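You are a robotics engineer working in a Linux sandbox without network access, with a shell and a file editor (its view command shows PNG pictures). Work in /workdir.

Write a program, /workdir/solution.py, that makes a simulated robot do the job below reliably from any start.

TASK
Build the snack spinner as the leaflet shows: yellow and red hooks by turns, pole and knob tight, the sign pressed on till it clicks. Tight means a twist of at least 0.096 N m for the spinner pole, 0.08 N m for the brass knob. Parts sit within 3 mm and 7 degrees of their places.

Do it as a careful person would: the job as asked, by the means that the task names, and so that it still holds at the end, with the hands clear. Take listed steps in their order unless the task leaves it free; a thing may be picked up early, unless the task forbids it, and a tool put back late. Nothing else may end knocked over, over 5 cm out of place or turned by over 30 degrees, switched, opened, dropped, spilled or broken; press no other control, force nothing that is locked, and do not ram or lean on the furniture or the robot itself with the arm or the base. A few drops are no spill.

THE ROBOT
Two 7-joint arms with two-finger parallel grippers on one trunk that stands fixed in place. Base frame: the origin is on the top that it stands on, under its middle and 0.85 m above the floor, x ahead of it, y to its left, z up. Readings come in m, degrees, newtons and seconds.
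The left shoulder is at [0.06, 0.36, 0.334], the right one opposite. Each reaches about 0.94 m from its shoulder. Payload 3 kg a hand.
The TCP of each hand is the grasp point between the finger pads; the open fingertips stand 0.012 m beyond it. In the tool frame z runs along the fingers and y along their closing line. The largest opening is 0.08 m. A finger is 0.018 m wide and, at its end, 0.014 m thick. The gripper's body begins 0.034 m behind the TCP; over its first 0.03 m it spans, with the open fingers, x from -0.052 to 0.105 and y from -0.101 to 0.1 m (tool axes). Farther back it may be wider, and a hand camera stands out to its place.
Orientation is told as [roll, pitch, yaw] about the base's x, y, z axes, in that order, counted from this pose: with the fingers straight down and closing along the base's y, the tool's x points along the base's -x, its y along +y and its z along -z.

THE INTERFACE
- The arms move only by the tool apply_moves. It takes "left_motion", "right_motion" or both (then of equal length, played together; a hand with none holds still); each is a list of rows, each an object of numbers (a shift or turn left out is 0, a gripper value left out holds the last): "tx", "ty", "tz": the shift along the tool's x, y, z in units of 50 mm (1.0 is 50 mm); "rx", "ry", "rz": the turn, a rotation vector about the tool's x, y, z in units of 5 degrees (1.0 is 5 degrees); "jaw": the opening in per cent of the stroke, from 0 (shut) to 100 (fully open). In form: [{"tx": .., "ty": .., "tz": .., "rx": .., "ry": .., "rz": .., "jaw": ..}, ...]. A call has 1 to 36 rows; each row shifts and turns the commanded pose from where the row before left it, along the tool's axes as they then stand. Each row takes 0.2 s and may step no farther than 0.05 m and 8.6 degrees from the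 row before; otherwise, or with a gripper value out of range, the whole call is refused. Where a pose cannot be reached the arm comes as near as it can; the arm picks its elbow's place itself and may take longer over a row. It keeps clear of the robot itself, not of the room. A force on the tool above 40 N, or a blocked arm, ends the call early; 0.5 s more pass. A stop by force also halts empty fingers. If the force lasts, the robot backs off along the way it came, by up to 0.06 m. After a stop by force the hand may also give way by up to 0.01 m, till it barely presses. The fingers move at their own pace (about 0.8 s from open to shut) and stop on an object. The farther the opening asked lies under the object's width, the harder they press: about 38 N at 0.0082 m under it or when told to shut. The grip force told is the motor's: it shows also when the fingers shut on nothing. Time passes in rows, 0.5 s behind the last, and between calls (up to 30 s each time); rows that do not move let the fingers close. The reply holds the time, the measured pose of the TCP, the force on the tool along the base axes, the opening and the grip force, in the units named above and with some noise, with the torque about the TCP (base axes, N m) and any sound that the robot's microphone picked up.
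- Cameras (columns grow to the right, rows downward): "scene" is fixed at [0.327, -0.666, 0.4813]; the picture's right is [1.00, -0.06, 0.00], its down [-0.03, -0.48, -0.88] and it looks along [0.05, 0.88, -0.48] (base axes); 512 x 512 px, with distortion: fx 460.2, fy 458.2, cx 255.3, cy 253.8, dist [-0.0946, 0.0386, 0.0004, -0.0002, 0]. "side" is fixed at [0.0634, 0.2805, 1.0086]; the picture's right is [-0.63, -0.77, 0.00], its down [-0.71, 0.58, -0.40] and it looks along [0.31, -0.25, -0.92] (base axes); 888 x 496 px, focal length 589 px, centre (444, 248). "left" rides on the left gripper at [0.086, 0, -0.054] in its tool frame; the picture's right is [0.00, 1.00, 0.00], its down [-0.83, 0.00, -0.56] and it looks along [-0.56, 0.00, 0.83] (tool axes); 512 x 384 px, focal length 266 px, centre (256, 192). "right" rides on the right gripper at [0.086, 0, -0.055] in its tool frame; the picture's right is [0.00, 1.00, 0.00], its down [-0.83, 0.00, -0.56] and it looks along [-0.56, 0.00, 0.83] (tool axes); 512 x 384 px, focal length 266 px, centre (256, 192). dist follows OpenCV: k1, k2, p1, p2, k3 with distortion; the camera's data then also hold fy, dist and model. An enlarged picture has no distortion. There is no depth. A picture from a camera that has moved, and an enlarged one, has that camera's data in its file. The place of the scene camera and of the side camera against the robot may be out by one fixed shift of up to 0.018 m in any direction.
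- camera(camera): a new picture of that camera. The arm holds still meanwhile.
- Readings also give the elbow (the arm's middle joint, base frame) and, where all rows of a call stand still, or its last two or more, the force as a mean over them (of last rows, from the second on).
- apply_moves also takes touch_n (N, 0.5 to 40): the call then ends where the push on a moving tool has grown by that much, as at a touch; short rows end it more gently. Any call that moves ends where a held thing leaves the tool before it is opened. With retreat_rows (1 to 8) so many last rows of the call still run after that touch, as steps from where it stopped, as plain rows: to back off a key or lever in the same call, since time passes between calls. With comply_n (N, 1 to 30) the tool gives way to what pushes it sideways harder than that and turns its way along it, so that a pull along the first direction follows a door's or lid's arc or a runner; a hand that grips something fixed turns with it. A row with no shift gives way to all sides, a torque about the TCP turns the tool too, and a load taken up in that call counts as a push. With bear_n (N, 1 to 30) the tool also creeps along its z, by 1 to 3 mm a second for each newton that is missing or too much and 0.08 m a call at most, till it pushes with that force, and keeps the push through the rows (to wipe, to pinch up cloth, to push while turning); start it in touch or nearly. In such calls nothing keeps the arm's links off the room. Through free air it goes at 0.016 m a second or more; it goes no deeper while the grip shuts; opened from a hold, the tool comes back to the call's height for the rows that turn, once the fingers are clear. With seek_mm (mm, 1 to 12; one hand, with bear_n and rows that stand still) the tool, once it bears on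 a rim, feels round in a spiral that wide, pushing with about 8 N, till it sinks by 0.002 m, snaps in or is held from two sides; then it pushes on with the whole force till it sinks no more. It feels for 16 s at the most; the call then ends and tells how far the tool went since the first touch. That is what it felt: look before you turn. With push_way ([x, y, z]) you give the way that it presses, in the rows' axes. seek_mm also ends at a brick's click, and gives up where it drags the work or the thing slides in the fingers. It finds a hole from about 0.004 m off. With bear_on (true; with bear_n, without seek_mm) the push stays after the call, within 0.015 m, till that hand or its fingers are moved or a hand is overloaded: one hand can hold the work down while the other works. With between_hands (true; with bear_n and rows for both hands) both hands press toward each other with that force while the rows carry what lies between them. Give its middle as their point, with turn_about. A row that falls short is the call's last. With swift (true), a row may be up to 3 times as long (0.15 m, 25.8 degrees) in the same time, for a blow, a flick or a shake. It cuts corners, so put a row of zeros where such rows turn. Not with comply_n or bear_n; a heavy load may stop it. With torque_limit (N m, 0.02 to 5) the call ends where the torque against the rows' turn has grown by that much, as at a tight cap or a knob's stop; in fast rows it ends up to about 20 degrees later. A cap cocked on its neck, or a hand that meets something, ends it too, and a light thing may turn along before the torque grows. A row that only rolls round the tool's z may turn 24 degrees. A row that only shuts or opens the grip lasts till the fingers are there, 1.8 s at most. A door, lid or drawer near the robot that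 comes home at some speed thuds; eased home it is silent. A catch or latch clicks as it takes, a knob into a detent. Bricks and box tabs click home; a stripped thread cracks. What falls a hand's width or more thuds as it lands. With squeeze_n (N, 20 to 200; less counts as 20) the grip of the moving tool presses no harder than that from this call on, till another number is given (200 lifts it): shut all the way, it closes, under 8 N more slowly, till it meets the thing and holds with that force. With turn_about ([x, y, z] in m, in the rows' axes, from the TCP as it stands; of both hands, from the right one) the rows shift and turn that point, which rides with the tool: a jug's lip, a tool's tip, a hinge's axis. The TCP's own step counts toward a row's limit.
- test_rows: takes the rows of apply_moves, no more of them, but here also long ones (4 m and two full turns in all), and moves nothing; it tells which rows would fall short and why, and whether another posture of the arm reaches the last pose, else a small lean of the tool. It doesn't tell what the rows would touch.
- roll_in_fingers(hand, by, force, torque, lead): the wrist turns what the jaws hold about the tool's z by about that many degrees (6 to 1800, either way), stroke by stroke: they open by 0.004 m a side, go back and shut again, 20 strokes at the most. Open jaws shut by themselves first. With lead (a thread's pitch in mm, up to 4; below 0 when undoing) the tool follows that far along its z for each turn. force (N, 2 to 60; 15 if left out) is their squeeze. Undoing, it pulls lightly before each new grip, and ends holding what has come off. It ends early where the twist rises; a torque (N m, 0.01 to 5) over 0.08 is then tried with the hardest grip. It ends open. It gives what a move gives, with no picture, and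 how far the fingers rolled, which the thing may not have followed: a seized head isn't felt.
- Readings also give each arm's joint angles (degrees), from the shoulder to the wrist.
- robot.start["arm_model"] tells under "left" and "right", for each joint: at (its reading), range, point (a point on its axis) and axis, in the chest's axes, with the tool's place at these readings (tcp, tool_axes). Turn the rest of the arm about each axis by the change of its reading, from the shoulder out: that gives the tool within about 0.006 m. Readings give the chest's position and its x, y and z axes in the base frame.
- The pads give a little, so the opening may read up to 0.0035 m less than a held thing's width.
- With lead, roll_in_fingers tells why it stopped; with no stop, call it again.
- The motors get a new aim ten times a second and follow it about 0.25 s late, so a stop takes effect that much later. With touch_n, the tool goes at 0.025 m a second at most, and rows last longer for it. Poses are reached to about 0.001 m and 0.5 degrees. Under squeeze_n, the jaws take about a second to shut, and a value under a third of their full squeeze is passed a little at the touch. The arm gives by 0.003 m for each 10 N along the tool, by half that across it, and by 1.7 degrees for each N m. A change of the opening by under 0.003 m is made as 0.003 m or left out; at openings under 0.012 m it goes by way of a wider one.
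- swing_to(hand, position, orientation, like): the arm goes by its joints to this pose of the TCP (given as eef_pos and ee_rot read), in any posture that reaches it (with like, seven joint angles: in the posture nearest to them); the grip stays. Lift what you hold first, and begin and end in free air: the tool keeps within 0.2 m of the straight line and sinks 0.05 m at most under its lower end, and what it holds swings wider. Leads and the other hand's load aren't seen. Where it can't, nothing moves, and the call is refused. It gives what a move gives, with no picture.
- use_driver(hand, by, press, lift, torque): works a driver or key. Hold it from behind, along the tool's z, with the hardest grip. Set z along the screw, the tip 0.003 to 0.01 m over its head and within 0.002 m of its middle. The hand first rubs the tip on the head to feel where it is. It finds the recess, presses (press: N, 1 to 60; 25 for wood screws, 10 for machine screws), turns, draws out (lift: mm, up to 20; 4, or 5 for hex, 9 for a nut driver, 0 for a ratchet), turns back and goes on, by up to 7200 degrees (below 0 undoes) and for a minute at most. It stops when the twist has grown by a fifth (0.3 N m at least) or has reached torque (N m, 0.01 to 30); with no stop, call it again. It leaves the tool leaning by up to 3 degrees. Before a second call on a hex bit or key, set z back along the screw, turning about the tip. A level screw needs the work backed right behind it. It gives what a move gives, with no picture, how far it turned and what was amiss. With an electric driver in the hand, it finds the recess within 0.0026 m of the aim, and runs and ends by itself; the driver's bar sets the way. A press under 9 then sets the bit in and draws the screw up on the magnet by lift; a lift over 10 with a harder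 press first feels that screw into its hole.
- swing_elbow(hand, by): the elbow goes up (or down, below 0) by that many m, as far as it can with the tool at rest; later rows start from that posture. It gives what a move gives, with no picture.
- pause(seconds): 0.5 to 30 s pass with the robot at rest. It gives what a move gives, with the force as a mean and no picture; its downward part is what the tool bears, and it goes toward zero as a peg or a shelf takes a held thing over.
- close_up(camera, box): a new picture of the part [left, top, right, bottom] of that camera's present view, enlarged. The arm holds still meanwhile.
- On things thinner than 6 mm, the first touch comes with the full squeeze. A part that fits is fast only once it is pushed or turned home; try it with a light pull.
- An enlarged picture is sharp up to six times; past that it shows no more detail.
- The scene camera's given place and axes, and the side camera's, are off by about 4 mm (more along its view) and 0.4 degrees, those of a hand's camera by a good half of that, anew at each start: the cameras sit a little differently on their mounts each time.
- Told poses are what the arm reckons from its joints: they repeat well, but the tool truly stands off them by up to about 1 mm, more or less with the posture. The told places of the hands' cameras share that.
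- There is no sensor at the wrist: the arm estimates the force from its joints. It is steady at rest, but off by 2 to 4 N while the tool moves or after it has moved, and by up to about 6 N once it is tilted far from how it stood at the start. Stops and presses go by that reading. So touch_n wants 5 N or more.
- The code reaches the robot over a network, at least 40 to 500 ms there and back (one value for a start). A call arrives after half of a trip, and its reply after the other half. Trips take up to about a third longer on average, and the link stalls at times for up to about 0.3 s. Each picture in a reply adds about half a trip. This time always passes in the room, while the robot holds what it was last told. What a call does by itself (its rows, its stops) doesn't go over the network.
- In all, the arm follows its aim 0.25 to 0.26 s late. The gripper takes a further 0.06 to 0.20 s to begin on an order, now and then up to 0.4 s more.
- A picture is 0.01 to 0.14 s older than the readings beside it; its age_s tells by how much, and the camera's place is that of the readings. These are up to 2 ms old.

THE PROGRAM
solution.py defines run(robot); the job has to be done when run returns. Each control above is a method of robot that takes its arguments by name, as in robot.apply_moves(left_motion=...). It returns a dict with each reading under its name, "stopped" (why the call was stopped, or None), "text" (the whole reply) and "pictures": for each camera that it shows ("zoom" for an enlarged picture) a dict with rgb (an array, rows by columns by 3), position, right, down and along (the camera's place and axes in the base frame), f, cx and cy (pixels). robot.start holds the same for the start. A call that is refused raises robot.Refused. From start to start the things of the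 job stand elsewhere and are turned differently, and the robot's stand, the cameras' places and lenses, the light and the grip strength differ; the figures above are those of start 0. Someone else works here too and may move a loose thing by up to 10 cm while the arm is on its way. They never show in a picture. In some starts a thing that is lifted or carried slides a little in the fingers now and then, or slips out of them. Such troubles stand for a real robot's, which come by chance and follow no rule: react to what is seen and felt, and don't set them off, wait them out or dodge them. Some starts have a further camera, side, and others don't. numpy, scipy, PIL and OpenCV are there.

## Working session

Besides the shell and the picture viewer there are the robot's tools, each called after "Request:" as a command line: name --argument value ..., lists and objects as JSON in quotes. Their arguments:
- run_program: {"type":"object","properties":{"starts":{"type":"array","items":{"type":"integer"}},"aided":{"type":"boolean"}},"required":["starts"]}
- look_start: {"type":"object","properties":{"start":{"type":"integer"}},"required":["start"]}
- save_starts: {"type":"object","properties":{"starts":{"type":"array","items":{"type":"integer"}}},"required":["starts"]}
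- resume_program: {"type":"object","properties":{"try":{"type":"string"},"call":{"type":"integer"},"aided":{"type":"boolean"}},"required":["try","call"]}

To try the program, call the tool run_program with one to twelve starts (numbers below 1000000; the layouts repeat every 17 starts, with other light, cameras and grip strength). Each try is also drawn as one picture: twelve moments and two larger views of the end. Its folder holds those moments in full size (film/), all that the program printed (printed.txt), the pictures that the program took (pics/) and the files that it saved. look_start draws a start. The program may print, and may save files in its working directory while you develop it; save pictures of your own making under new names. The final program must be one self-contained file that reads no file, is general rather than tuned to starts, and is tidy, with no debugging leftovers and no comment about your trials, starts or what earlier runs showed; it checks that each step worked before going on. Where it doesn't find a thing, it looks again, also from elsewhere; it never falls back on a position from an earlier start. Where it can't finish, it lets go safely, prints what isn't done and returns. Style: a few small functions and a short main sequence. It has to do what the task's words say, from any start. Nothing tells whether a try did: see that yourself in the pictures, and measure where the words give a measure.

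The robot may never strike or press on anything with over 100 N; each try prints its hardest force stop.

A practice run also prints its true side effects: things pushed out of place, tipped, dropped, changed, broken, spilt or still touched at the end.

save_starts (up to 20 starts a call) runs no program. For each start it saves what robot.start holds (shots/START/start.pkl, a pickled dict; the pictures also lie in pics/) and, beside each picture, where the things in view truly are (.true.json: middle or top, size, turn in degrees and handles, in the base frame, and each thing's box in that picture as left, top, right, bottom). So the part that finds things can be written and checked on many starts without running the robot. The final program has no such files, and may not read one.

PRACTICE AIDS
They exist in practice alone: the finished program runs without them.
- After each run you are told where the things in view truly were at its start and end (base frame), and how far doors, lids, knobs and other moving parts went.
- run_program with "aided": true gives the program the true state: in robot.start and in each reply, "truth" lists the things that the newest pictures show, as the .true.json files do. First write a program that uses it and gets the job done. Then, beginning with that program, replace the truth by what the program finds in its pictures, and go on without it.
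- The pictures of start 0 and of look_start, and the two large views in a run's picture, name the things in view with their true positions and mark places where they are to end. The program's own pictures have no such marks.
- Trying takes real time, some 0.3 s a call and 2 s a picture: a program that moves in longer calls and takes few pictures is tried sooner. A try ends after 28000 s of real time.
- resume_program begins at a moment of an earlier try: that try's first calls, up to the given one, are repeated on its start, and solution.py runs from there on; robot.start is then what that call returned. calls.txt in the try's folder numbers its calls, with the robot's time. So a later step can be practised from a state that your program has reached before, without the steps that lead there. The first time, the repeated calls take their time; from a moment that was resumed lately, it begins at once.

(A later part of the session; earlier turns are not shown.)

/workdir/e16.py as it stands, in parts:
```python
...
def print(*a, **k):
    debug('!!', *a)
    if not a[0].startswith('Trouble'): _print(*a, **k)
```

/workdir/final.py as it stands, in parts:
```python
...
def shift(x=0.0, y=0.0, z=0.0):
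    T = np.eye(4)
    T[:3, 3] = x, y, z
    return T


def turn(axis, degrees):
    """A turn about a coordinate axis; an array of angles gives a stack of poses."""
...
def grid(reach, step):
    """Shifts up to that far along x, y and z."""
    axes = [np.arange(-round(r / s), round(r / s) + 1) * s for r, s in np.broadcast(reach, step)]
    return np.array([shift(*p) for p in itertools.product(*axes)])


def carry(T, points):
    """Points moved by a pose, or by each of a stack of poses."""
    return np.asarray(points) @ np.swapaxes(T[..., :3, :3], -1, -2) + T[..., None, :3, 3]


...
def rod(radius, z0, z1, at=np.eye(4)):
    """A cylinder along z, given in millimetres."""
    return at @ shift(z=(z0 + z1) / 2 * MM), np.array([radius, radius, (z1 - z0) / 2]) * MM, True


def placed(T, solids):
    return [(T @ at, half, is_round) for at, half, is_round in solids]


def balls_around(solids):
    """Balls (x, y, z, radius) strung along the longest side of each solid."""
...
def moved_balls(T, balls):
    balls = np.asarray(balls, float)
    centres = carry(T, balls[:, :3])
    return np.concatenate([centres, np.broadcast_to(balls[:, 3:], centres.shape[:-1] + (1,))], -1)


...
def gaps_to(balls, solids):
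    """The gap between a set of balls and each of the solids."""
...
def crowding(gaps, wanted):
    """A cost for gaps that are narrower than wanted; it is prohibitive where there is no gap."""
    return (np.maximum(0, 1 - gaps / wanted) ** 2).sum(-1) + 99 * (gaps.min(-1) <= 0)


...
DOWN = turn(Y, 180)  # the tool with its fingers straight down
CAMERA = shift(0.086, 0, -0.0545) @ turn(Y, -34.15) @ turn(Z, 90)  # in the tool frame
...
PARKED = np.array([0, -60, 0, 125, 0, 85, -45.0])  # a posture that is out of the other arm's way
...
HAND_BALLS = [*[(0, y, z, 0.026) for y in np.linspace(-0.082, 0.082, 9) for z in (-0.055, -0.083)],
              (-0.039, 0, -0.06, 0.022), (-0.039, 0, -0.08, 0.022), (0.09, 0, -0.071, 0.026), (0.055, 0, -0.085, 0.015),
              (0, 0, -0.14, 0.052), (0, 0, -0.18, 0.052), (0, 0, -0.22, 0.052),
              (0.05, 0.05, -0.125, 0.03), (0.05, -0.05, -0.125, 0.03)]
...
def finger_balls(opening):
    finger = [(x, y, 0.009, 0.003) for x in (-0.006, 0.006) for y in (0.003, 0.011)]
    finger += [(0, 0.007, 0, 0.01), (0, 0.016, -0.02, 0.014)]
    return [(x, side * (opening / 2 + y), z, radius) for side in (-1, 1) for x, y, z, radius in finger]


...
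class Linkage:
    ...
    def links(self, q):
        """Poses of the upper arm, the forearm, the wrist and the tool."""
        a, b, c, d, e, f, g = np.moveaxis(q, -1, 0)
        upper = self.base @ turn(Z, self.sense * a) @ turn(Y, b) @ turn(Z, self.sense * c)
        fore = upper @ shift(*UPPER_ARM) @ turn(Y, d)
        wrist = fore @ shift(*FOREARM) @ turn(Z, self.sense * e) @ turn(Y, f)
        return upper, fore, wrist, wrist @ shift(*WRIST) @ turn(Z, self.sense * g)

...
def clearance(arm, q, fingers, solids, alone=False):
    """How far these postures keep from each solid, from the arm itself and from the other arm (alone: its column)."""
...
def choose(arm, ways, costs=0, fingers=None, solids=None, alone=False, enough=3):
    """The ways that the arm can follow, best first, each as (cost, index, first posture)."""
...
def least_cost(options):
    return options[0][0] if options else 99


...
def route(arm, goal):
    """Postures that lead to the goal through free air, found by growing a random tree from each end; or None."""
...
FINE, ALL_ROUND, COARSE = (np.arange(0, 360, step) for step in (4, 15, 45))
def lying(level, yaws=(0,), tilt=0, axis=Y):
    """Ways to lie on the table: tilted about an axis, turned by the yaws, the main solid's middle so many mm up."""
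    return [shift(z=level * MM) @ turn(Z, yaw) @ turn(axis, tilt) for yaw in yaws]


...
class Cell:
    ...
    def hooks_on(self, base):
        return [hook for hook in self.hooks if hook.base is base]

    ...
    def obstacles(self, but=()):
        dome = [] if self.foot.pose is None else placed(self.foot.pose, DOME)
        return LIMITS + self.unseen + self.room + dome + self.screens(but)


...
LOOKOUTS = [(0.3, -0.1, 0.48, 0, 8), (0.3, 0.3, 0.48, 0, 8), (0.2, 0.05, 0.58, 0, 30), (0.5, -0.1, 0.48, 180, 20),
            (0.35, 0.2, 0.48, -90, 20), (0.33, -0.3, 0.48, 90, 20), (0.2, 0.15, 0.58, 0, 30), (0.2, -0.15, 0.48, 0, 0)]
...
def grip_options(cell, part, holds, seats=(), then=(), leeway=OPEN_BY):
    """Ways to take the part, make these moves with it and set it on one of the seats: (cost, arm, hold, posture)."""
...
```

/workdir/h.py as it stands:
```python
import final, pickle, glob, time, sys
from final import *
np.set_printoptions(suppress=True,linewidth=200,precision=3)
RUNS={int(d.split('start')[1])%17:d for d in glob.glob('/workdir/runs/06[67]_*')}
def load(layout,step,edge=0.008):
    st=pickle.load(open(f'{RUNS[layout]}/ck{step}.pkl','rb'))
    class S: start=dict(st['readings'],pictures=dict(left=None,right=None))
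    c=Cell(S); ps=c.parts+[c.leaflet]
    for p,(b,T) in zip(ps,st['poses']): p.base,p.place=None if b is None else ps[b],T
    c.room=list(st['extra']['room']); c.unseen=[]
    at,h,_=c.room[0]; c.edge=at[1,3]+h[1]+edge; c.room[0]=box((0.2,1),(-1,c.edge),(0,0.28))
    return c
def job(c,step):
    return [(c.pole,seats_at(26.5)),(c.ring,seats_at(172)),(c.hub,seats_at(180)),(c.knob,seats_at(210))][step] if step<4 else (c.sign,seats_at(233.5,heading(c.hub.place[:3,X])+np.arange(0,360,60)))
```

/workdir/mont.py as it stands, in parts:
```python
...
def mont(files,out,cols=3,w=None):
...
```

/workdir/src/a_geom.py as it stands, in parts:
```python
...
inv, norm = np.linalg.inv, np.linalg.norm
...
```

```bash
cd /workdir && d=runs/073_start113; n=$(grep -n "68 N" $d/log.txt | head -1 | cut -d: -f1); sed -n "$((n-62)),$((n+22))p" $d/log.txt | cut -c1-170; cat h6.py; ls $d | grep -v "^k"
```

```text
== checkpoint 9 red hook t 6497.5
FETCH red hook [ 69. -68.  12.]
grip red hook left [ 31.  24.  46. 144. -42.  26. -58.] t 6517.3
  locate red hook [0.45] [ 69.94 -73.69   6.49] [ 2.1  -5.5   5.06] [-0.1  0.5  2.9] k294
grip red hook left [  36.   24.   42.  143.  -13.   26. -104.] t 6525.4
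  locate red hook [0.53] [ 67.44 -74.02   3.69] [-0.07 -0.28  0.39] [ 0.4 -0.6 -1.5] k295
  locate red hook [0.58] [ 66.16 -73.77   2.61] [-1.69 -1.32  0.03] [ 0.  -0.3 -0.5] k296
  set down left t=6551 [142.3   1.   66. ] F [-1.6  0.4 -3.2] w 28.8 g 0.1 | None
  seen red hook 0.66 [159.  -0.  11.] k298
HANDOVER red hook
!! Trouble at the red hook: no hand can take the red hook.
FETCH red hook [109.  11.   4.]
grip red hook right [ 58.   9.  15. 161. -22.  11. -74.] t 6587.7
  locate red hook [0.57] [105.14  16.87   3.48] [-5.16 -0.24 -4.72] [ 0.7 -0.1 -1.4] k299
grip red hook right [ 58.  10.  15. 161. -19.  10. -96.] t 6593.4
  locate red hook [0.55] [105.25  16.66   3.78] [-0.36 -0.2   0.13] [0.3 0.2 0.2] k300
  locate red hook [0.58] [104.87  16.2    3.42] [-0.57 -0.61  0.59] [-0.2  0.2 -0.3] k301
  set down right t=6616 [141.9   0.2  64. ] F [-0.2  1.5 -2.7] w 29.2 g 0.0 | None
  seen red hook 0.48 [158.   5.  11.] k303
HANDOVER red hook
!! Trouble at the red hook: no hand can take the red hook.
FETCH red hook [108.  -2.  11.]
grip red hook right [ 45.   8.  27. 161. -18.  12. -80.] t 6653.9
  locate red hook [0.39] [109.     1.68   8.59] [ 1.81 -2.66 -3.35] [ 0.4 -0.1  5.3] k304
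grip red hook right [  28.   12.   44.  159.    2.   17. -120.] t 6658.4
  locate red hook [0.58] [103.43   3.74   4.12] [-0.85  0.1  -1.39] [ 0.8 -0.6 -4.1] k305
  locate red hook [0.56] [103.27   3.25   3.9 ] [-0.14 -0.12  0.47] [-0.2  0.3 -0.2] k306
  set down right t=6682 [143.8  -2.5  66.3] F [-1.4 -0.4 -2.5] w 28.8 g 0.1 | None
  seen red hook 0.5 [159.   3.  10.] k308
HANDOVER red hook
!! Trouble at the red hook: no hand can take the red hook.
FETCH red hook [109.  -4.   4.]
grip red hook right [ 56.   9.  16. 161. -21.  10. -97.] t 6719.0
  locate red hook [0.59] [105.36   0.47   3.78] [-3.02  0.07 -5.36] [ 0.8  0.1 -0.7] k309
grip red hook right [ 56.   9.  16. 161. -21.  10. -96.] t 6722.4
  locate red hook [0.6] [105.66   0.25   3.72] [ 0.13 -0.19  0.25] [0.8 0.1 0.5] k310
  locate red hook [0.61] [105.68   0.02   3.74] [-0.43 -0.36  0.21] [-0.3  0.  -0. ] k311
  set down right t=6745 [144.   -4.3  64.6] F [-1.6  0.  -3.9] w 29.2 g 0.1 | None
  seen red hook 0.54 [160.   1.  11.] k313
HANDOVER red hook
!! Trouble at the red hook: no hand can take the red hook.
FETCH red hook [110.  -6.   4.]
grip red hook right [ 68.   8.   5. 162. -18.  10. -98.] t 6783.1
  locate red hook [0.59] [105.79  -0.92   3.84] [-3.05  0.15 -5.12] [ 0.8  0.5 -1.4] k314
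grip red hook right [  58.    9.   15.  161.  -18.   10. -120.] t 6788.2
  locate red hook [0.59] [105.68  -1.38   3.63] [-0.24 -0.25  0.43] [ 0.5  0.1 -0.2] k315
  locate red hook [0.6] [105.8   -1.57   3.64] [-0.3  -0.37  0.28] [-0.6  0.3  0.6] k316
  set down right t=6811 [142.2  -2.8  64.4] F [ 0.1  0.6 -3.1] w 28.8 g 0.1 | None
  seen red hook 0.51 [157.   7.   9.] k318
HANDOVER red hook
!! Trouble at the red hook: no hand can take the red hook.
FETCH red hook [111. -15.   4.]
grip red hook right [ 55.   9.  17. 161. -21.  10. -95.] t 6849.3
  locate red hook [0.51] [106.6  -10.77   2.66] [-1.88 -1.04 -5.83] [ 1.4 -0.  -0.1] k319
grip red hook right [ 54.  10.  18. 161. -19.   9. -96.] t 6852.8
  locate red hook [0.5] [107.23 -10.55   3.07] [-0.68 -0.97 -0.39] [ 0.7 -0.4  0.3] k320
  locate red hook [0.53] [105.98 -10.79   2.26] [-2.39 -1.95 -0.66] [-0.2 -0.5 -0.8] k321
  set down right t=6877 [143.7  -5.1  62.9] F [ 0.2  0.6 -4.8] w 29.2 g 0.1 | None
  seen red hook 0.56 [161.  -1.  11.] k323
HANDOVER red hook
!! Trouble at the red hook: no hand can take the red hook.
FETCH red hook [111.  -5.   4.]
  event swing_to [] right t=6908 [170.9  85.3 167.6] F [0.2 1.9 1.9] w 29.9 g 0.1 | stopped (right hand): the force on the tool passed its limit at 68 N (
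!! Trouble at the red hook: the right arm was stopped: stopped (right hand): the force on the tool passed its limit at 68 N (the readings are from after the stop); the co
FETCH red hook [111.  -5.   4.]
grip red hook right [ 56.   9.  15. 161. -26.  11. -89.] t 6928.6
  locate red hook [0.59] [106.68  -0.13   3.73] [-3.5   0.06 -5.21] [ 1.4  0.2 -1.3] k324
grip red hook right [  57.    9.   15.  162.  -19.    9. -115.] t 6934.2
  locate red hook [0.56] [106.68  -0.52   3.34] [-0.35 -0.67  0.37] [ 0.2  0.2 -0.5] k325
  locate red hook [0.58] [106.9   -0.82   3.59] [-0.52 -0.46  0.46] [-0.8  0.3  0.5] k326
  set down right t=6957 [142.2  -3.1  64.2] F [ 0.8  0.1 -1.9] w 28.8 g 0.1 | None
  seen red hook 0.47 [157.   6.  12.] k328
HANDOVER red hook
!! Trouble at the red hook: no hand can take the red hook.
!! SKIP the red hook could not be fitted
  seen sign 0.78 [ 442. -131.   36.] k329
== checkpoint 10 sign t 7000.7
grip sign right [ 39.   8.  -8. 148.   2.  24. -56.] t 7008.8
  locate sign [0.56 0.52] [ 438.65 -129.05    9.98] [ 1.29  3.68 -0.02] [-0.   0.   0.1] k330
  locate sign [0.61 0.52] [ 439.32 -128.08    8.27] [ 1.04 -0.59 -1.74] [-0.7 -0.2 -0.2] k331
DROP sign [ 439. -129.   59.]
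!! Trouble at the sign: the sign slipped out of the fingers.
  seen sign 0.81 [ 442. -131.   36.] k333
grip sign right [ 40.   8.  -8. 148.   3.  25. -56.] t 7045.8
  locate sign [0.56 0.51] [ 438.73 -129.09   10.02] [1.29 2.98 0.02] [-0.1  0.1 -0.1] k334
from h import *
c=load(4,6); 
c.foot.pose=shift(.3612,.1142)
for h,a in zip(c.hooks[:2],(heading([356.64-362.08,97.88-115.94]),heading([381.26-361.24,120.26-114.2]))): h.place=turn(Z,a)@shift(.019,0,.202)
c.hooks[2].base=None; c.hooks[2].place=shift(.49,.158,.004)@turn(Z,-107)@turn(X,-90)
A=c.arms[0]
def setq(A,q):
    T=A.links(np.array(q,float))[3]; r=c.readings
    r[A.name+'_joint angles']=q; r[A.name+'_eef_pos']=T[:3,3]; r[A.name+'_ee_rot']=Rotation.from_matrix((T@DOWN)[:3,:3]).as_euler('xyz',degrees=True)
setq(c.arms[1],PARKED); setq(A,[42,38,-1,119,-47,-10,36]); c.readings['right_width']=0.044
names=['lim']*5+['room']*len(c.room)+['dome']*4+[p.name+str(i) for p in c.parts for i,_ in enumerate(p.solids)]+['self']*5
def show(q):
    g=clearance(A,np.array(q,float),A.fingers,c.obstacles()); i=np.argsort(g)[:3]; print(np.round(q),(A.links(np.array(q,float))[3][:3,3]*1000).round(),[(names[k],round(g[k]*1000)) for k in i])
print(A.tool); show(A.joints)
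Q=A.postures(above(A.tool,0.05)); q=Q[abs(Q-A.joints).max(1).argmin()]; setq(A,q); show(q)
for k in range(5):
    p=route(A,PARKED); print('route')
    if p is None: continue
    for a,b in itertools.pairwise([q]+p):
        for x in np.linspace(a,b,4)[1:]: show(x)
        if A.links(b)[3][1,3]<-0.15: break
calls.txt
film
film.png
log.txt
pics
printed.txt
solution.py
```

```bash
cd /workdir && d=runs/073_start113; head -3 $d/calls.txt | cut -c1-200; awk '{ if ($0 ~ /68[89][0-9]\.|69[0-2][0-9]\./) print }' $d/calls.txt | cut -c1-260 | head -40; grep "locate spinner " $d/log.txt | tail -12 | cut -c1-150; grep -n "locate .*hook" $d/log.txt | awk '$0 ~ / 20[0-9]\./' | tail -5 | cut -c1-150
```

```text
1 2.0 s apply_moves
2 2.3 s close_up
3 2.7 s close_up
2684 6881.6 s swing_to
2685 6883.3 s swing_to
2686 6885.5 s swing_to
2687 6887.6 s swing_to
2688 6887.8 s camera
2689 6894.8 s close_up
2690 6900.6 s apply_moves
2691 6903.5 s swing_to
2692 6905.6 s swing_to
2693 6907.7 s swing_to
2694 6909.8 s apply_moves
2695 6911.5 s apply_moves
2696 6913.7 s swing_to
2697 6915.5 s swing_to
2698 6916.9 s swing_to
2699 6919.1 s apply_moves
2700 6922.2 s swing_to
2701 6924.1 s swing_to
2702 6925.8 s swing_to
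2703 6927.4 s swing_to
2704 6928.6 s swing_to
2705 6928.9 s close_up
  locate spinner [0.6] [280.45 114.27  -0.47] [-1.83 -0.28  0.75] [  0.   -0.  -17.1] k81
  locate spinner [0.6] [280.89 115.34  -0.72] [ 0.12  1.14 -0.24] [ 0.3  0.1 -1. ] k220
  locate spinner [0.64] [280.88 115.53  -0.03] [-0.07  0.18  0.69] [0.1 0.1 0.4] k224
  locate spinner [0.63] [280.69 115.65  -0.05] [-0.21  0.06 -0.02] [ 0.1 -0.  -0.5] k228
  locate spinner [0.6] [281.74 116.16  -0.22] [ 0.85  0.79 -0.17] [ 0.1 -0.1 -0.5] k244
  locate spinner [0.6] [281.9  116.18  -0.17] [0.15 0.07 0.05] [ 0.1 -0.   0.2] k248
  locate spinner [0.6] [282.2  116.33  -0.26] [ 0.24  0.23 -0.09] [-0.   0.  -0.4] k252
  locate spinner [0.09] [282.29 117.32  -0.27] [-0.22  0.97 -0.01] [-0. -0. -1.] k339
  locate spinner [0.59] [242.82 103.88  -0.01] [ 0.46  2.76 -0.02] [-0.   0.  34.1] k342
  locate spinner [0.48] [243.1  105.1   -0.07] [ 0.92  0.85 -0.05] [-0.   0.   0.4] k345
  locate spinner [0.51] [243.6  105.33  -0.38] [ 0.53 -0.1  -0.31] [-0.   0.  -0.1] k349
  locate spinner [0.56] [243.55 105.18  -0.33] [-0.12 -0.1   0.05] [0.  0.  0.4] k353
232:  locate yellow hook [0.61] [296.79 104.56 200.94] [ 0.18 -0.31 -1.01] [0.1 0.1 0. ] k230
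255:  locate red hook [0.56] [280.43  97.01 201.42] [-0.11  0.04 -0.31] [0.  0.1 0.2] k254
```

```bash
cd /workdir && cat > h7.py <<'E'
from h import *
c=load(113%17,9)
c.foot.pose=shift(.282,.116)
for h,a in zip(c.hooks[:5],(-36,84,204,-96,-96)): h.place=turn(Z,a)@shift(.019,0,.202)
p=c.hooks[5]; p.base=None; p.place=shift(.111,-.005,.004)@turn(Z,5)@turn(X,-90); p.grasp=2
A=c.arms[0]
def setq(A,q):
    T=A.links(np.array(q,float))[3]; r=c.readings
    r[A.name+'_joint angles']=q; r[A.name+'_eef_pos']=T[:3,3]; r[A.name+'_ee_rot']=Rotation.from_matrix((T@DOWN)[:3,:3]).as_euler('xyz',degrees=True)
setq(c.arms[1],PARKED); setq(A,[55,9,17,161,-21,10,-95]); c.readings['right_width']=0.0
names=['lim']*5+['room']*len(c.room)+['dome']*4+[p.name+str(i) for p in c.parts for i,_ in enumerate(p.solids)]+['self%d'%i for i in range(5)]
def show(q):
    g=clearance(A,np.array(q,float),A.fingers,c.obstacles()); i=np.argsort(g)[:3]; print(np.round(q),(A.links(np.array(q,float))[3][:3,3]*1000).round(),[(names[k],round(g[k]*1000)) for k in i])
x,y,z,yaw,pitch=LOOKOUTS[0]
q=choose(A,[[shift(x, y, z) @ turn(Z, yaw) @ DOWN @ turn(Y, -pitch) @ turn(Z, 90) @ inv(CAMERA)]])[0][2]
setq(A,q); show(q); c.readings['right_width']=0.03
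for o in grip_options(c,p,p.holds)[:3]:
  print(o[0],o[1].name,o[3].round())
  for k in range(3):
    t=time.time(); r=route(A,o[3]); print('route',time.time()-t)
    if r is None: continue
    for a,b in itertools.pairwise([q]+r):
        for x in np.linspace(a,b,3)[1:]: show(x)
E
python3 h7.py | head -70
```

```text
[ 30. -16.   4. 125.  15.  93.  31.] [ 353. -100.  393.] [('self1', 103), ('lim', 121), ('room', 126)]
2.2762183250838266 right [ 13.  18.  56. 160.   0.  11. -97.]
route 0.6593472957611084
[ 25. -19.  21. 136.   9.  83.  10.] [303. -80. 328.] [('red hook4', 107), ('red hook4', 107), ('red hook3', 120)]
[ 20. -22.  37. 146.   3.  73. -10.] [261. -84. 261.] [('red hook4', 63), ('red hook4', 63), ('red hook3', 75)]
[ 15. -25.  54. 157.  -3.  63. -31.] [ 230. -112.  198.] [('lim', 41), ('red hook4', 42), ('red hook4', 42)]
[ 10. -28.  71. 167.  -9.  53. -52.] [ 214. -163.  144.] [('lim', 33), ('red hook4', 38), ('red hook4', 38)]
[ 12.  -5.  64. 164.  -4.  32. -74.] [159. -68.  94.] [('red hook4', 19), ('red hook4', 19), ('red hook3', 22)]
[ 13.  18.  56. 160.   0.  11. -97.] [129.   4.  65.] [('yellow hook4', 20), ('yellow hook3', 24), ('yellow hook0', 32)]
route 0.6243212223052979
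[ 22. -13.  17. 142.  26.  74. -12.] [300. -72. 262.] [('red hook4', 58), ('red hook4', 58), ('red hook3', 70)]
[ 14. -10.  31. 160.  37.  56. -54.] [ 234. -107.  147.] [('red hook4', 51), ('red hook4', 51), ('red hook3', 59)]
[ 10.  -5.  51. 160.  39.  47. -63.] [178. -67. 116.] [('red hook4', 15), ('red hook4', 15), ('red hook3', 27)]
[  5.  -0.  71. 160.  40.  37. -71.] [105. -33. 100.] [('lim', 22), ('lim', 24), ('yellow hook4', 37)]
[  9.   9.  64. 160.  20.  24. -84.] [129. -18.  83.] [('red hook4', 17), ('red hook4', 17), ('red hook3', 17)]
[ 13.  18.  56. 160.   0.  11. -97.] [129.   4.  65.] [('yellow hook4', 20), ('yellow hook3', 24), ('yellow hook0', 32)]
route 0.97859787940979
[ 38. -16.  14. 142.  -5.  87.  35.] [ 271. -125.  284.] [('red hook4', 52), ('red hook4', 52), ('red hook3', 64)]
[ 47. -17.  25. 158. -26.  81.  39.] [ 227. -177.  217.] [('lim', 40), ('self0', 74), ('red hook4', 78)]
[ 39.  -8.  33. 159. -19.  64.   5.] [ 203. -138.  147.] [('lim', 42), ('red hook4', 51), ('red hook4', 51)]
[ 30.   1.  40. 159. -13.  46. -29.] [172. -95.  94.] [('yellow hook4', 35), ('red hook4', 37), ('red hook4', 37)]
[ 22.   9.  48. 160.  -6.  29. -63.] [144. -47.  66.] [('yellow hook4', 24), ('red hook4', 24), ('red hook4', 24)]
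[ 13.  18.  56. 160.   0.  11. -97.] [129.   4.  65.] [('yellow hook4', 20), ('yellow hook3', 24), ('yellow hook0', 32)]
3.3585523117496137 right [ 49.  11.  23. 159. -21.  12. -73.]
route 0.4419384002685547
[ 28. -14.   8. 135.  14.  78.  18.] [353. -92. 315.] [('room', 125), ('red hook4', 126), ('red hook4', 126)]
[ 27. -13.  12. 145.  14.  63.   5.] [342. -95. 243.] [('red hook4', 75), ('red hook4', 75), ('red hook3', 84)]
[ 26. -12.  16. 155.  13.  48.  -9.] [ 323. -110.  181.] [('red hook4', 21), ('red hook4', 21), ('red hook3', 34)]
[ 25. -10.  20. 164.  12.  33. -22.] [ 296. -135.  130.] [('room', 55), ('red hook4', 56), ('red hook4', 56)]
[ 30.  -9.  31. 166.  10.  29. -25.] [227. -84. 119.] [('red hook4', 27), ('red hook4', 27), ('red hook3', 31)]
[ 36.  -9.  43. 167.   8.  25. -29.] [146. -54. 108.] [('lim', 20), ('lim', 25), ('red hook4', 31)]
[ 42.   1.  33. 163.  -7.  18. -51.] [145. -18.  92.] [('lim', 23), ('red hook4', 24), ('red hook4', 24)]
[ 49.  11.  23. 159. -21.  12. -73.] [146.   6.  63.] [('yellow hook3', 12), ('yellow hook4', 13), ('yellow hook0', 20)]
route 0.8223552703857422
[ 24. -14.  25. 147.  18.  71.  -6.] [260. -77. 228.] [('red hook4', 44), ('red hook4', 44), ('red hook3', 57)]
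[ 18. -11.  45. 168.  22.  49. -44.] [ 162. -154.  101.] [('red hook4', 57), ('red hook4', 57), ('self0', 61)]
[ 32.  -2.  37. 165.  -0.  35. -49.] [167. -97.  85.] [('red hook4', 48), ('red hook4', 48), ('red hook3', 52)]
[ 46.   7.  29. 162. -22.  21. -53.] [129. -32.  66.] [('lim', 21), ('lim', 31), ('yellow hook4', 39)]
[ 47.   9.  26. 160. -22.  16. -63.] [136. -12.  64.] [('yellow hook3', 24), ('yellow hook4', 24), ('lim', 27)]
[ 49.  11.  23. 159. -21.  12. -73.] [146.   6.  63.] [('yellow hook3', 12), ('yellow hook4', 13), ('yellow hook0', 20)]
route 1.2444610595703125
[ 26. -13.  17. 134.   0.  85.  21.] [ 334. -114.  305.] [('red hook4', 100), ('red hook4', 100), ('red hook3', 110)]
[ 22. -10.  30. 144. -15.  76.  10.] [ 315. -132.  235.] [('red hook4', 31), ('red hook4', 31), ('red hook3', 45)]
[ 18.  -8.  43. 153. -30.  68.  -0.] [ 289. -146.  179.] [('red hook4', 22), ('red hook4', 22), ('red hook3', 35)]
[ 14.  -5.  55. 162. -45.  60. -11.] [ 252. -159.  129.] [('red hook4', 40), ('red hook4', 40), ('red hook3', 47)]
[ 31.   3.  39. 160. -33.  36. -42.] [182. -70.  82.] [('red hook4', 15), ('red hook4', 15), ('red hook3', 19)]
[ 49.  11.  23. 159. -21.  12. -73.] [146.   6.  63.] [('yellow hook3', 12), ('yellow hook4', 13), ('yellow hook0', 20)]
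4.399285059285296 right [ 42.  12.  31. 159. -29.  12. -65.]
route 0.883307695388794
[ 26. -11.   6. 131.  18.  80.   2.] [374. -89. 323.] [('room', 123), ('self1', 133), ('lim', 139)]
[ 23.  -6.   8. 137.  22.  68. -27.] [386. -91. 253.] [('yellow hook4', 113), ('red hook4', 118), ('red hook4', 118)]
[ 20.  -1.  11. 143.  25.  55. -56.] [ 390. -104.  188.] [('room', 81), ('red hook4', 92), ('red hook4', 92)]
[ 17.   3.  13. 149.  29.  42. -85.] [ 385. -128.  128.] [('room', 37), ('sign0', 48), ('room', 75)]
[ 34.  -1.  15. 156.   8.  45. -63.] [ 267. -107.  115.] [('red hook4', 33), ('red hook4', 33), ('red hook3', 40)]
[ 50.  -6.  18. 163. -14.  48. -41.] [ 186. -126.  110.] [('red hook4', 43), ('red hook4', 43), ('red hook3', 44)]
[ 46.   3.  24. 161. -21.  30. -53.] [173. -61.  79.] [('red hook4', 11), ('red hook4', 11), ('red hook3', 13)]
[ 42.  12.  31. 159. -29.  12. -65.] [128.   5.  63.] [('yellow hook3', 7), ('yellow hook4', 7), ('lim', 19)]
route 0.6682374477386475
[ 31. -13.  13. 141.   4.  76.   6.] [ 314. -103.  264.] [('red hook4', 67), ('red hook4', 67), ('red hook3', 78)]
[ 33. -11.  23. 157.  -7.  58. -19.] [ 256. -132.  160.] [('red hook4', 33), ('red hook4', 33), ('red hook3', 44)]
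[ 35.  -6.  29. 160.  -7.  44. -23.] [220. -89. 124.] [('red hook4', 16), ('red hook4', 16), ('red hook3', 27)]
[ 37.  -2.  35. 162.  -7.  30. -28.] [169. -54.  96.] [('red hook4', 20), ('red hook4', 20), ('red hook3', 20)]
[ 39.   5.  33. 161. -18.  21. -46.] [155. -23.  79.] [('red hook4', 18), ('red hook4', 18), ('red hook3', 19)]
[ 42.  12.  31. 159. -29.  12. -65.] [128.   5.  63.] [('yellow hook3', 7), ('yellow hook4', 7), ('lim', 19)]
route 0.3388218879699707
[ 32. -15.  25. 145.   2.  77.  -2.] [247. -88. 247.] [('red hook4', 47), ('red hook4', 47), ('red hook3', 59)]
[ 34. -15.  46. 165. -10.  60. -34.] [ 163. -154.  138.] [('lim', 20), ('red hook4', 56), ('red hook4', 56)]
[ 38.  -2.  38. 162. -19.  36. -50.] [154. -66.  95.] [('lim', 26), ('red hook4', 33), ('red hook4', 33)]
[ 42.  12.  31. 159. -29.  12. -65.] [128.   5.  63.] [('yellow hook3', 7), ('yellow hook4', 7), ('lim', 19)]
```

```bash
cd /workdir && for s in 107 112 113 132 104; do echo $s $(ls keep073/$s | wc -l) $(ls keep073/$s | grep -v zoom | grep -c png); done; ls runs/073_start109/pics | wc -l; ls keep073/107 | head -12; ls keep073/107 | grep -v zoom | grep png | tr '\n' ' '; cat mont.py
```

```text
107 1110 71
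112 1504 102
113 2488 167
132 1190 72
104 1388 88
456
000_left.json
000_left.png
000_right.json
000_right.png
000_scene.json
000_scene.png
000_side.json
000_side.png
002_zoom.json
002_zoom.png
003_zoom.json
003_zoom.png
000_left.png 000_right.png 000_scene.png 000_side.png 012_right.png 016_right.png 020_right.png 024_right.png 056_left.png 1005_left.png 1017_right.png 1026_left.png 1044_right.png 1052_right.png 1058_left.png 1064_right.png 1068_left.png 1104_right.png 1113_left.png 1136_right.png 1149_right.png 1161_left.png 1172_right.png 1178_left.png 1189_right.png 1192_right.png 1207_left.png 1215_right.png 1219_right.png 1235_right.png 1248_left.png 1260_right.png 1266_left.png 1283_right.png 1286_right.png 1303_left.png 1318_right.png 1322_right.png 1335_left.png 1347_right.png 1353_left.png 1364_right.png 1373_left.png 1615_right.png 1633_left.png 332_right.png 344_left.png 726_left.png 761_right.png 771_left.png 791_right.png 803_right.png 816_left.png 826_right.png 832_left.png 844_right.png 847_right.png 860_left.png 868_right.png 872_right.png 889_right.png 906_left.png 915_right.png 921_left.png 939_right.png 942_right.png 955_left.png 971_right.png 975_right.png 988_left.png 999_right.png import sys,cv2,numpy as np
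def mont(files,out,cols=3,w=None):
    ims=[cv2.imread(f) if isinstance(f,str) else f for f in files]
    if w: ims=[cv2.resize(i,(w,int(i.shape[0]*w/i.shape[1])),interpolation=cv2.INTER_AREA if w<i.shape[1] else cv2.INTER_CUBIC) for i in ims]
    H=max(i.shape[0] for i in ims);W=max(i.shape[1] for i in ims)
    rows=(len(ims)+cols-1)//cols
    o=np.zeros((rows*H,cols*W,3),np.uint8)
    for k,i in enumerate(ims):
        o[k//cols*H:k//cols*H+i.shape[0],k%cols*W:k%cols*W+i.shape[1]]=i
        if isinstance(files[k],str): cv2.putText(o,files[k].split('/')[-1][:-4],(k%cols*W+3,k//cols*H+12),0,0.4,(0,255,255),1)
    cv2.imwrite(out,o)
if __name__=='__main__':
    w=int(sys.argv[3]); mont(sys.argv[4:],sys.argv[1],int(sys.argv[2]),w or None)
```

```bash
cd /workdir && cat > lk.py <<'E'
import json,glob,sys,numpy as np,cv2
def looks(d,pos=(0.3,0.3,0.48)):
    o=[]
    for f in glob.glob(d+'/*_left.json')+glob.glob(d+'/*_right.json'):
        j=json.load(open(f))
        if np.linalg.norm(np.array(j['position'])-pos)<0.03: o.append(f[:-5]+'.png')
    return sorted(o,key=lambda f:int(f.split('/')[-1].split('_')[0]))
if __name__=='__main__':
    from mont import mont
    ims=[]
    for d,k in (('keep073/107',1),('keep073/107',10),('keep073/112',2),('keep073/112',14),('keep073/113',1),('keep073/113',12),('keep073/132',3),('runs/073_start109/pics',2),('keep073/104',-1)):
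        L=looks(d); f=L[min(k,len(L)-1)]; print(d,len(L),f); ims.append(f)
    mont(ims,'m.png',3)
E
python3 lk.py
```

```text
keep073/107 12 keep073/107/344_left.png
keep073/107 12 keep073/107/1373_left.png
keep073/112 19 keep073/112/456_left.png
keep073/112 19 keep073/112/1732_left.png
keep073/113 22 keep073/113/629_left.png
keep073/113 22 keep073/113/1598_left.png
keep073/132 10 keep073/132/976_left.png
runs/073_start109/pics 6 runs/073_start109/pics/789_left.png
keep073/104 17 keep073/104/2046_left.png
```

View /workdir/m.png

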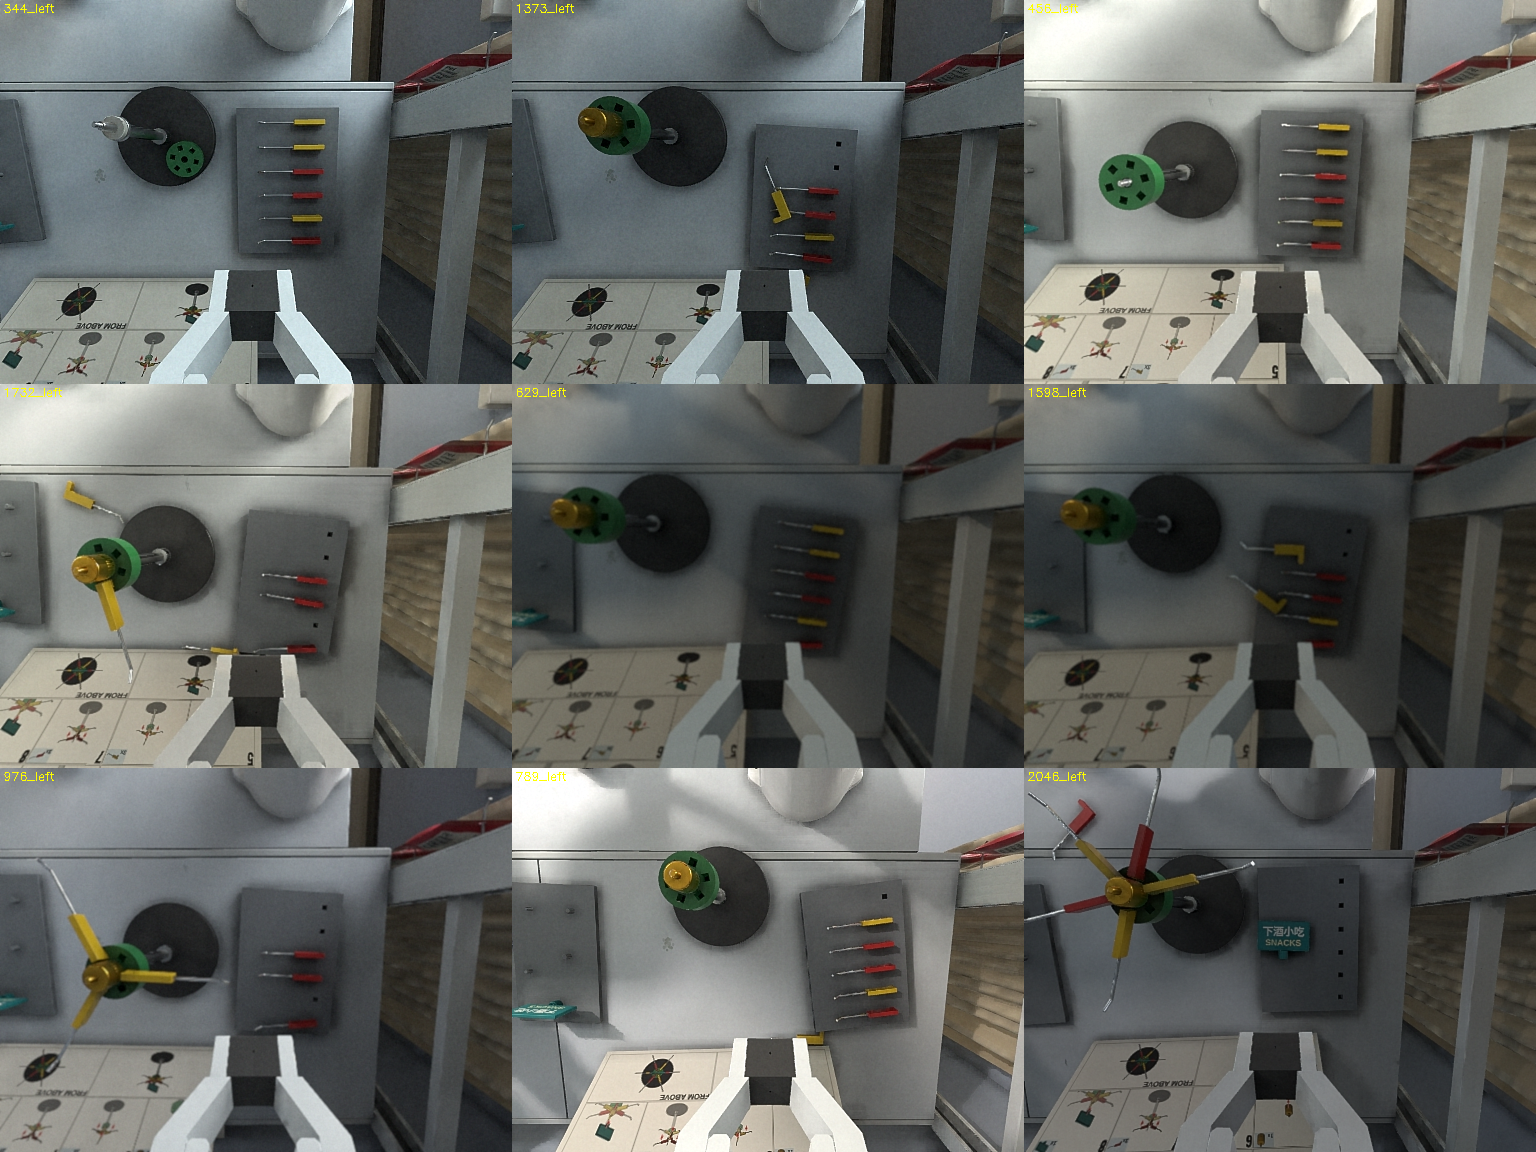

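```bash
cd /workdir && d=runs/073_start105; n=$(grep -n "in the way" $d/log.txt | head -1 | cut -d: -f1); sed -n "$((n-10)),$((n+16))p" $d/log.txt | cut -c1-170
```

```text
  locate yellow hook [0.57] [404.87  70.8    3.01] [-1.19  1.08  0.22] [ 1.8  0.3 -0. ] k215
  set down right t=2402 [ 151.6 -207.8   66.5] F [ 4.1 -2.4  1.6] w 28.9 g 0.1 | None
  seen yellow hook 0.42 [ 160. -193.   10.] k217
  seen yellow hook 0.57 [ 149. -141.    8.] k218
HANDOVER yellow hook
!! Trouble at the yellow hook: no hand can take the yellow hook.
FETCH yellow hook [ 176. -184.    5.]
grip yellow hook left [ 65.  26.  12. 130. -14.  24.  32.] t 2454.9
  locate yellow hook [0.6] [ 173.41 -185.49    4.49] [ 0.2  -0.52 -3.33] [ 0.5 -1.   0.8] k219
  locate yellow hook [0.58] [ 173.27 -185.43    4.87] [ 0.12  0.38 -0.08] [-0.1  0.1  1.7] k220
!! Trouble at the yellow hook: something is in the way at the yellow hook.
FETCH yellow hook [ 174. -187.    4.]
grip yellow hook left [ 71.  26.   6. 128.  -5.  26.  24.] t 2488.9
  locate yellow hook [0.59] [ 172.16 -186.98    4.35] [ 0.54  0.46 -1.68] [ 0.6  0.2 -1.4] k222
  locate yellow hook [0.59] [ 172.09 -186.77    4.45] [0.12 0.01 0.05] [-0.1  0.   1.3] k223
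!! Trouble at the yellow hook: something is in the way at the yellow hook.
FETCH yellow hook [ 172. -187.    4.]
grip yellow hook left [ 63.  27.  14. 128. -11.  26.   9.] t 2521.7
  locate yellow hook [0.57] [ 172.02 -187.56    4.6 ] [-0.08  0.58 -0.46] [ 0.2 -0.3  1.1] k225
  locate yellow hook [0.54] [ 172.12 -187.3     4.68] [0.63 0.58 0.38] [0.3 0.  0.2] k226
!! Trouble at the yellow hook: something is in the way at the yellow hook.
FETCH yellow hook [ 172. -188.    4.]
grip yellow hook left [  58.   26.   19.  131.  -14.   27. -129.] t 2554.8
  locate yellow hook [0.59] [ 172.04 -188.51    3.96] [-0.44 -0.23 -0.51] [-0.7  1.1 -2.7] k228
  locate yellow hook [0.61] [ 172.31 -188.76    4.64] [-0.18  0.25 -0.08] [ 0.4 -0.  -0.3] k229
!! Trouble at the yellow hook: something is in the way at the yellow hook.
FETCH yellow hook [ 172. -189.    5.]
```

```bash
cd /workdir && nproc && cat > h8.py <<'E'
from h import *
def crown(c): return placed(c.foot.pose,[rod(128,196,224)]) if c.hooks_on(c.foot) else []
SP=shift(0.375,0.1)@grid((0.15,0.35,0),0.025)
for L in sorted(RUNS):
  row=[]
  for step in (5,9,10):
    try: c=load(L,step)
    except FileNotFoundError: continue
    p=c.hooks[step-4] if step<10 else c.sign
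    p.base=p.place=None; c.room+=crown(c)
    lie=(lying(3.7,COARSE,90,X) if step<10 else lying(5,COARSE,95,X))
    places=np.concatenate([SP@T@shift(*-p.mark) for T in lie])
    hold=[h for h,_ in p.grasps[1][1] if (places[0]@h)[2,2]<-0.5][0]
    S=c.obstacles()[1:]
    cost=crowding(gaps_to(moved_balls(places@hold,HAND_BALLS),S),0.05)+crowding(gaps_to(moved_balls(places@hold,finger_balls(0.03)+balls_around(placed(inv(hold),p.shape.solids))),S),0.025)
    out=[]
    for i in np.argsort(cost)[:3]:
        p.place=places[i]; p.grasp=1
        out.append('%.1f/%.1f(%d,%d)'%(cost[i],least_cost(grip_options(c,p,p.holds)),*(carry(places[i],[p.mark])[0,:2]*1000)))
    row.append(' '.join(out))
  print(L,' | '.join(row),flush=True)
E
time python3 h8.py
```

```text
2Traceback (most recent call last):
  File "/workdir/h8.py", line 13, in <module>
    hold=[h for h,_ in p.grasps[1][1] if (places[0]@h)[2,2]<-0.5][0]
         ~~~~~~~~~~~~~~~~~~~~~~~~~~~~~~~~~~~~~~~~~~~~~~~~~~~~~~~~^^^
IndexError: list index out of range

real	0m1.258s
user	0m1.117s
sys	0m0.291s
```

```bash
cd /workdir && sed -i 's/hold=\[h for h,_ in p.grasps\[1\]\[1\] if/hold=[h for g,_ in p.grasps[1][1] for h in p.spins@g if/' h8.py && time python3 h8.py
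```

```text
0 0.0/99.0(224,375) 0.1/99.0(224,350) 0.1/99.0(224,400) | 0.0/99.0(224,375) 0.1/99.0(224,350) 0.1/99.0(224,400) | 0.9/99.0(224,375) 1.0/99.0(224,350) 1.1/99.0(224,325)
1 0.3/2.2(224,-150) 0.3/2.2(500,450) 0.5/2.3(250,-150) | 0.3/2.2(224,-150) 0.3/2.5(500,450) 0.5/2.4(250,-150) | 0.3/1.7(525,450) 0.5/1.5(525,450) 0.5/1.6(525,425)
2 0.0/99.0(224,375) 0.1/1.7(375,24) 0.1/99.0(224,400) | 0.1/1.7(375,24) 0.2/1.8(350,24) 0.2/2.0(375,50) | 0.0/1.0(400,-24) 0.1/1.0(375,-24) 0.1/1.5(450,-24)
3 0.1/99.0(224,375) 0.1/99.0(224,350) 0.1/99.0(224,400) | 0.1/99.0(224,375) 0.1/99.0(224,350) 0.1/99.0(224,400) | 0.6/2.0(475,-250) 0.6/2.1(450,-250) 0.7/2.1(425,-250)
4 0.0/99.0(224,250) 0.0/99.0(224,275) 0.0/99.0(224,225) | 0.0/99.0(224,250) 0.0/99.0(224,275) 0.0/99.0(224,225) | 0.1/99.0(224,275) 0.2/99.0(224,300) 0.4/99.0(224,325)
5 0.0/99.0(224,375) 0.0/1.7(375,24) 0.1/99.0(224,400) | 0.0/99.0(224,375) 0.0/1.7(375,24) 0.1/99.0(224,350) | 0.0/1.0(400,-24) 0.1/1.2(450,0) 0.1/1.8(450,-24)
6 0.2/99.0(224,400) 0.3/99.0(224,225) 0.3/99.0(224,375) | 0.2/99.0(224,400) 0.3/99.0(224,375) 0.3/99.0(224,225) | 0.8/2.7(525,-250) 1.3/2.1(525,-225) 1.4/2.1(525,-175)
7 0.0/1.8(400,125) 0.1/1.9(375,125) 0.1/2.0(400,150) | 0.0/1.8(400,125) 0.1/2.0(400,150) 0.1/1.9(375,125) | 0.0/1.1(425,75) 0.0/1.5(425,75) 0.1/1.3(475,100)
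8 0.1/3.0(224,125) 0.2/2.7(224,100) 0.2/99.0(224,150) | 0.1/3.1(224,125) 0.2/2.7(224,100) 0.2/99.0(224,150) | 1.0/2.5(224,24) 1.1/1.5(224,50) 1.1/2.4(224,50)
9 0.1/1.9(375,24) 0.1/99.0(425,100) 0.2/2.4(375,50) | 0.1/1.9(375,24) 0.1/99.0(425,100) 0.2/2.4(375,50) | 0.1/1.8(450,0) 0.1/99.0(475,24) 0.1/1.3(450,-24)
10 0.0/99.0(224,375) 0.0/99.0(224,350) 0.0/99.0(224,325) | 0.0/99.0(224,375) 0.0/99.0(224,350) 0.0/99.0(224,325) | 0.3/99.0(224,375) 0.4/99.0(224,350) 0.6/99.0(224,325)
11 0.0/99.0(224,375) 0.0/99.0(224,350) 0.0/99.0(224,325) | 0.0/99.0(224,375) 0.0/99.0(224,350) 0.0/99.0(224,325) | 0.5/2.3(224,-250) 0.5/99.0(224,375) 0.5/2.3(250,-250)
12 0.0/5.4(224,150) 0.1/99.0(224,125) 0.1/99.0(224,150) | 0.0/5.4(224,150) 0.1/99.0(224,125) 0.1/99.0(224,150) | 0.6/1.5(224,-24) 0.7/1.7(224,-24) 0.8/1.5(224,-24)
13 0.1/99.0(224,375) 0.1/99.0(224,350) 0.1/1.9(224,50) | 0.1/99.0(224,375) 0.1/99.0(224,350) 0.1/1.9(224,50) | 0.3/1.1(224,0) 0.5/1.3(224,0) 0.6/1.2(224,0)
14 0.1/99.0(224,375) 0.1/99.0(224,350) 0.1/99.0(224,325) | 0.1/99.0(224,375) 0.1/99.0(224,350) 0.1/99.0(224,325) | 0.3/1.4(525,-150) 0.8/2.7(525,-225) 0.9/1.9(525,-225)
15 0.0/99.0(224,375) 0.0/99.0(224,350) 0.0/99.0(224,325) | 0.0/99.0(224,375) 0.0/99.0(224,350) 0.0/99.0(224,325) | 0.2/1.3(525,-150) 0.2/1.4(475,0) 0.2/1.7(525,-225)
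16 0.1/99.0(224,375) 0.2/2.0(375,24) 0.2/99.0(224,400) | 0.1/99.0(224,375) 0.2/99.0(224,400) 0.2/99.0(224,350) | 0.2/1.9(450,0) 0.2/2.3(475,-24) 0.3/99.0(475,0)
real	0m18.475s
user	0m14.828s
sys	0m3.783s
```

```bash
cd /workdir && sed -i 's/^SP=.*/SP=shift(0.375,-0.05)@grid((0.15,0.2,0),0.025); SP=SP[np.hypot(SP[:,0,3]-0.06,abs(SP[:,1,3])-0.36)>0.27]/; s/for step in (5,9,10)/for step in (9,10)/' h8.py && time python3 h8.py
```

```text
0 0.7/3.1(224,25) 0.8/3.0(224,-25) 0.8/3.2(224,-125) | 1.7/3.3(475,-250) 1.7/3.3(450,-250) 2.7/99.0(475,0)
1 0.5/2.4(250,-150) 0.9/2.5(275,-150) 1.0/2.6(325,-150) | 1.1/99.0(500,100) 1.3/2.5(250,-150) 1.4/3.7(525,-150)
2 0.1/1.7(375,25) 0.2/1.8(350,25) 0.2/2.0(375,50) | 0.0/1.0(400,-24) 0.1/1.0(375,-24) 0.1/1.5(450,-25)
3 0.7/3.8(350,-250) 0.7/3.5(325,-250) 0.9/3.0(400,50) | 0.6/2.0(475,-250) 0.6/2.1(450,-250) 0.7/2.1(425,-250)
4 0.2/2.1(224,50) 0.3/1.9(224,25) 0.3/2.9(224,-25) | 0.7/1.4(224,0) 0.8/2.6(525,-250) 0.8/2.2(224,0)
5 0.0/1.7(375,25) 0.2/2.0(224,0) 0.2/1.7(400,25) | 0.0/1.0(400,-24) 0.1/1.2(450,0) 0.1/1.8(450,-25)
6 0.5/2.2(224,0) 0.6/3.2(224,25) 0.7/2.6(250,0) | 0.8/2.7(525,-250) 1.3/2.1(525,-225) 1.4/2.1(525,-175)
7 0.0/1.8(400,125) 0.1/2.0(400,150) 0.1/1.9(375,125) | 0.0/1.1(425,75) 0.0/1.5(425,75) 0.1/1.3(475,100)
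8 0.1/3.1(224,125) 0.2/2.7(224,100) 0.3/2.0(224,100) | 1.0/2.5(224,25) 1.1/1.5(224,50) 1.1/2.4(224,50)
9 0.1/1.9(375,25) 0.1/99.0(425,100) 0.2/2.4(375,50) | 0.1/1.8(450,0) 0.1/99.0(475,25) 0.1/1.3(450,-25)
10 0.2/1.9(224,25) 0.3/2.0(250,25) 0.3/2.4(224,50) | 0.7/1.4(224,0) 0.9/99.0(449,-25) 1.0/1.7(224,0)
11 0.7/2.8(325,-250) 1.0/3.3(350,-250) 1.1/4.0(400,50) | 0.9/2.3(325,-250) 1.1/2.5(350,-250) 1.1/99.0(475,0)
12 0.1/99.0(224,125) 0.1/1.9(224,25) 0.1/99.0(224,125) | 0.6/1.5(224,-24) 0.7/1.7(224,-25) 0.8/1.5(224,-25)
13 0.1/1.9(224,50) 0.1/2.0(224,75) 0.1/2.6(250,-25) | 0.3/1.1(224,0) 0.5/1.3(224,0) 0.6/1.2(224,0)
14 0.3/2.3(224,-25) 0.6/3.5(224,-49) 0.6/2.3(250,-49) | 0.3/1.4(525,-150) 0.8/2.7(525,-225) 0.9/1.9(525,-225)
15 0.3/2.1(400,25) 0.4/1.7(400,0) 0.6/3.0(224,25) | 0.2/1.3(525,-150) 0.2/1.4(475,0) 0.2/1.7(525,-225)
16 0.2/2.0(375,25) 0.3/2.0(400,25) 0.4/1.8(375,0) | 0.2/1.9(450,0) 0.2/2.3(475,-25) 0.3/99.0(475,0)
real	0m11.294s
user	0m9.867s
sys	0m1.475s
```

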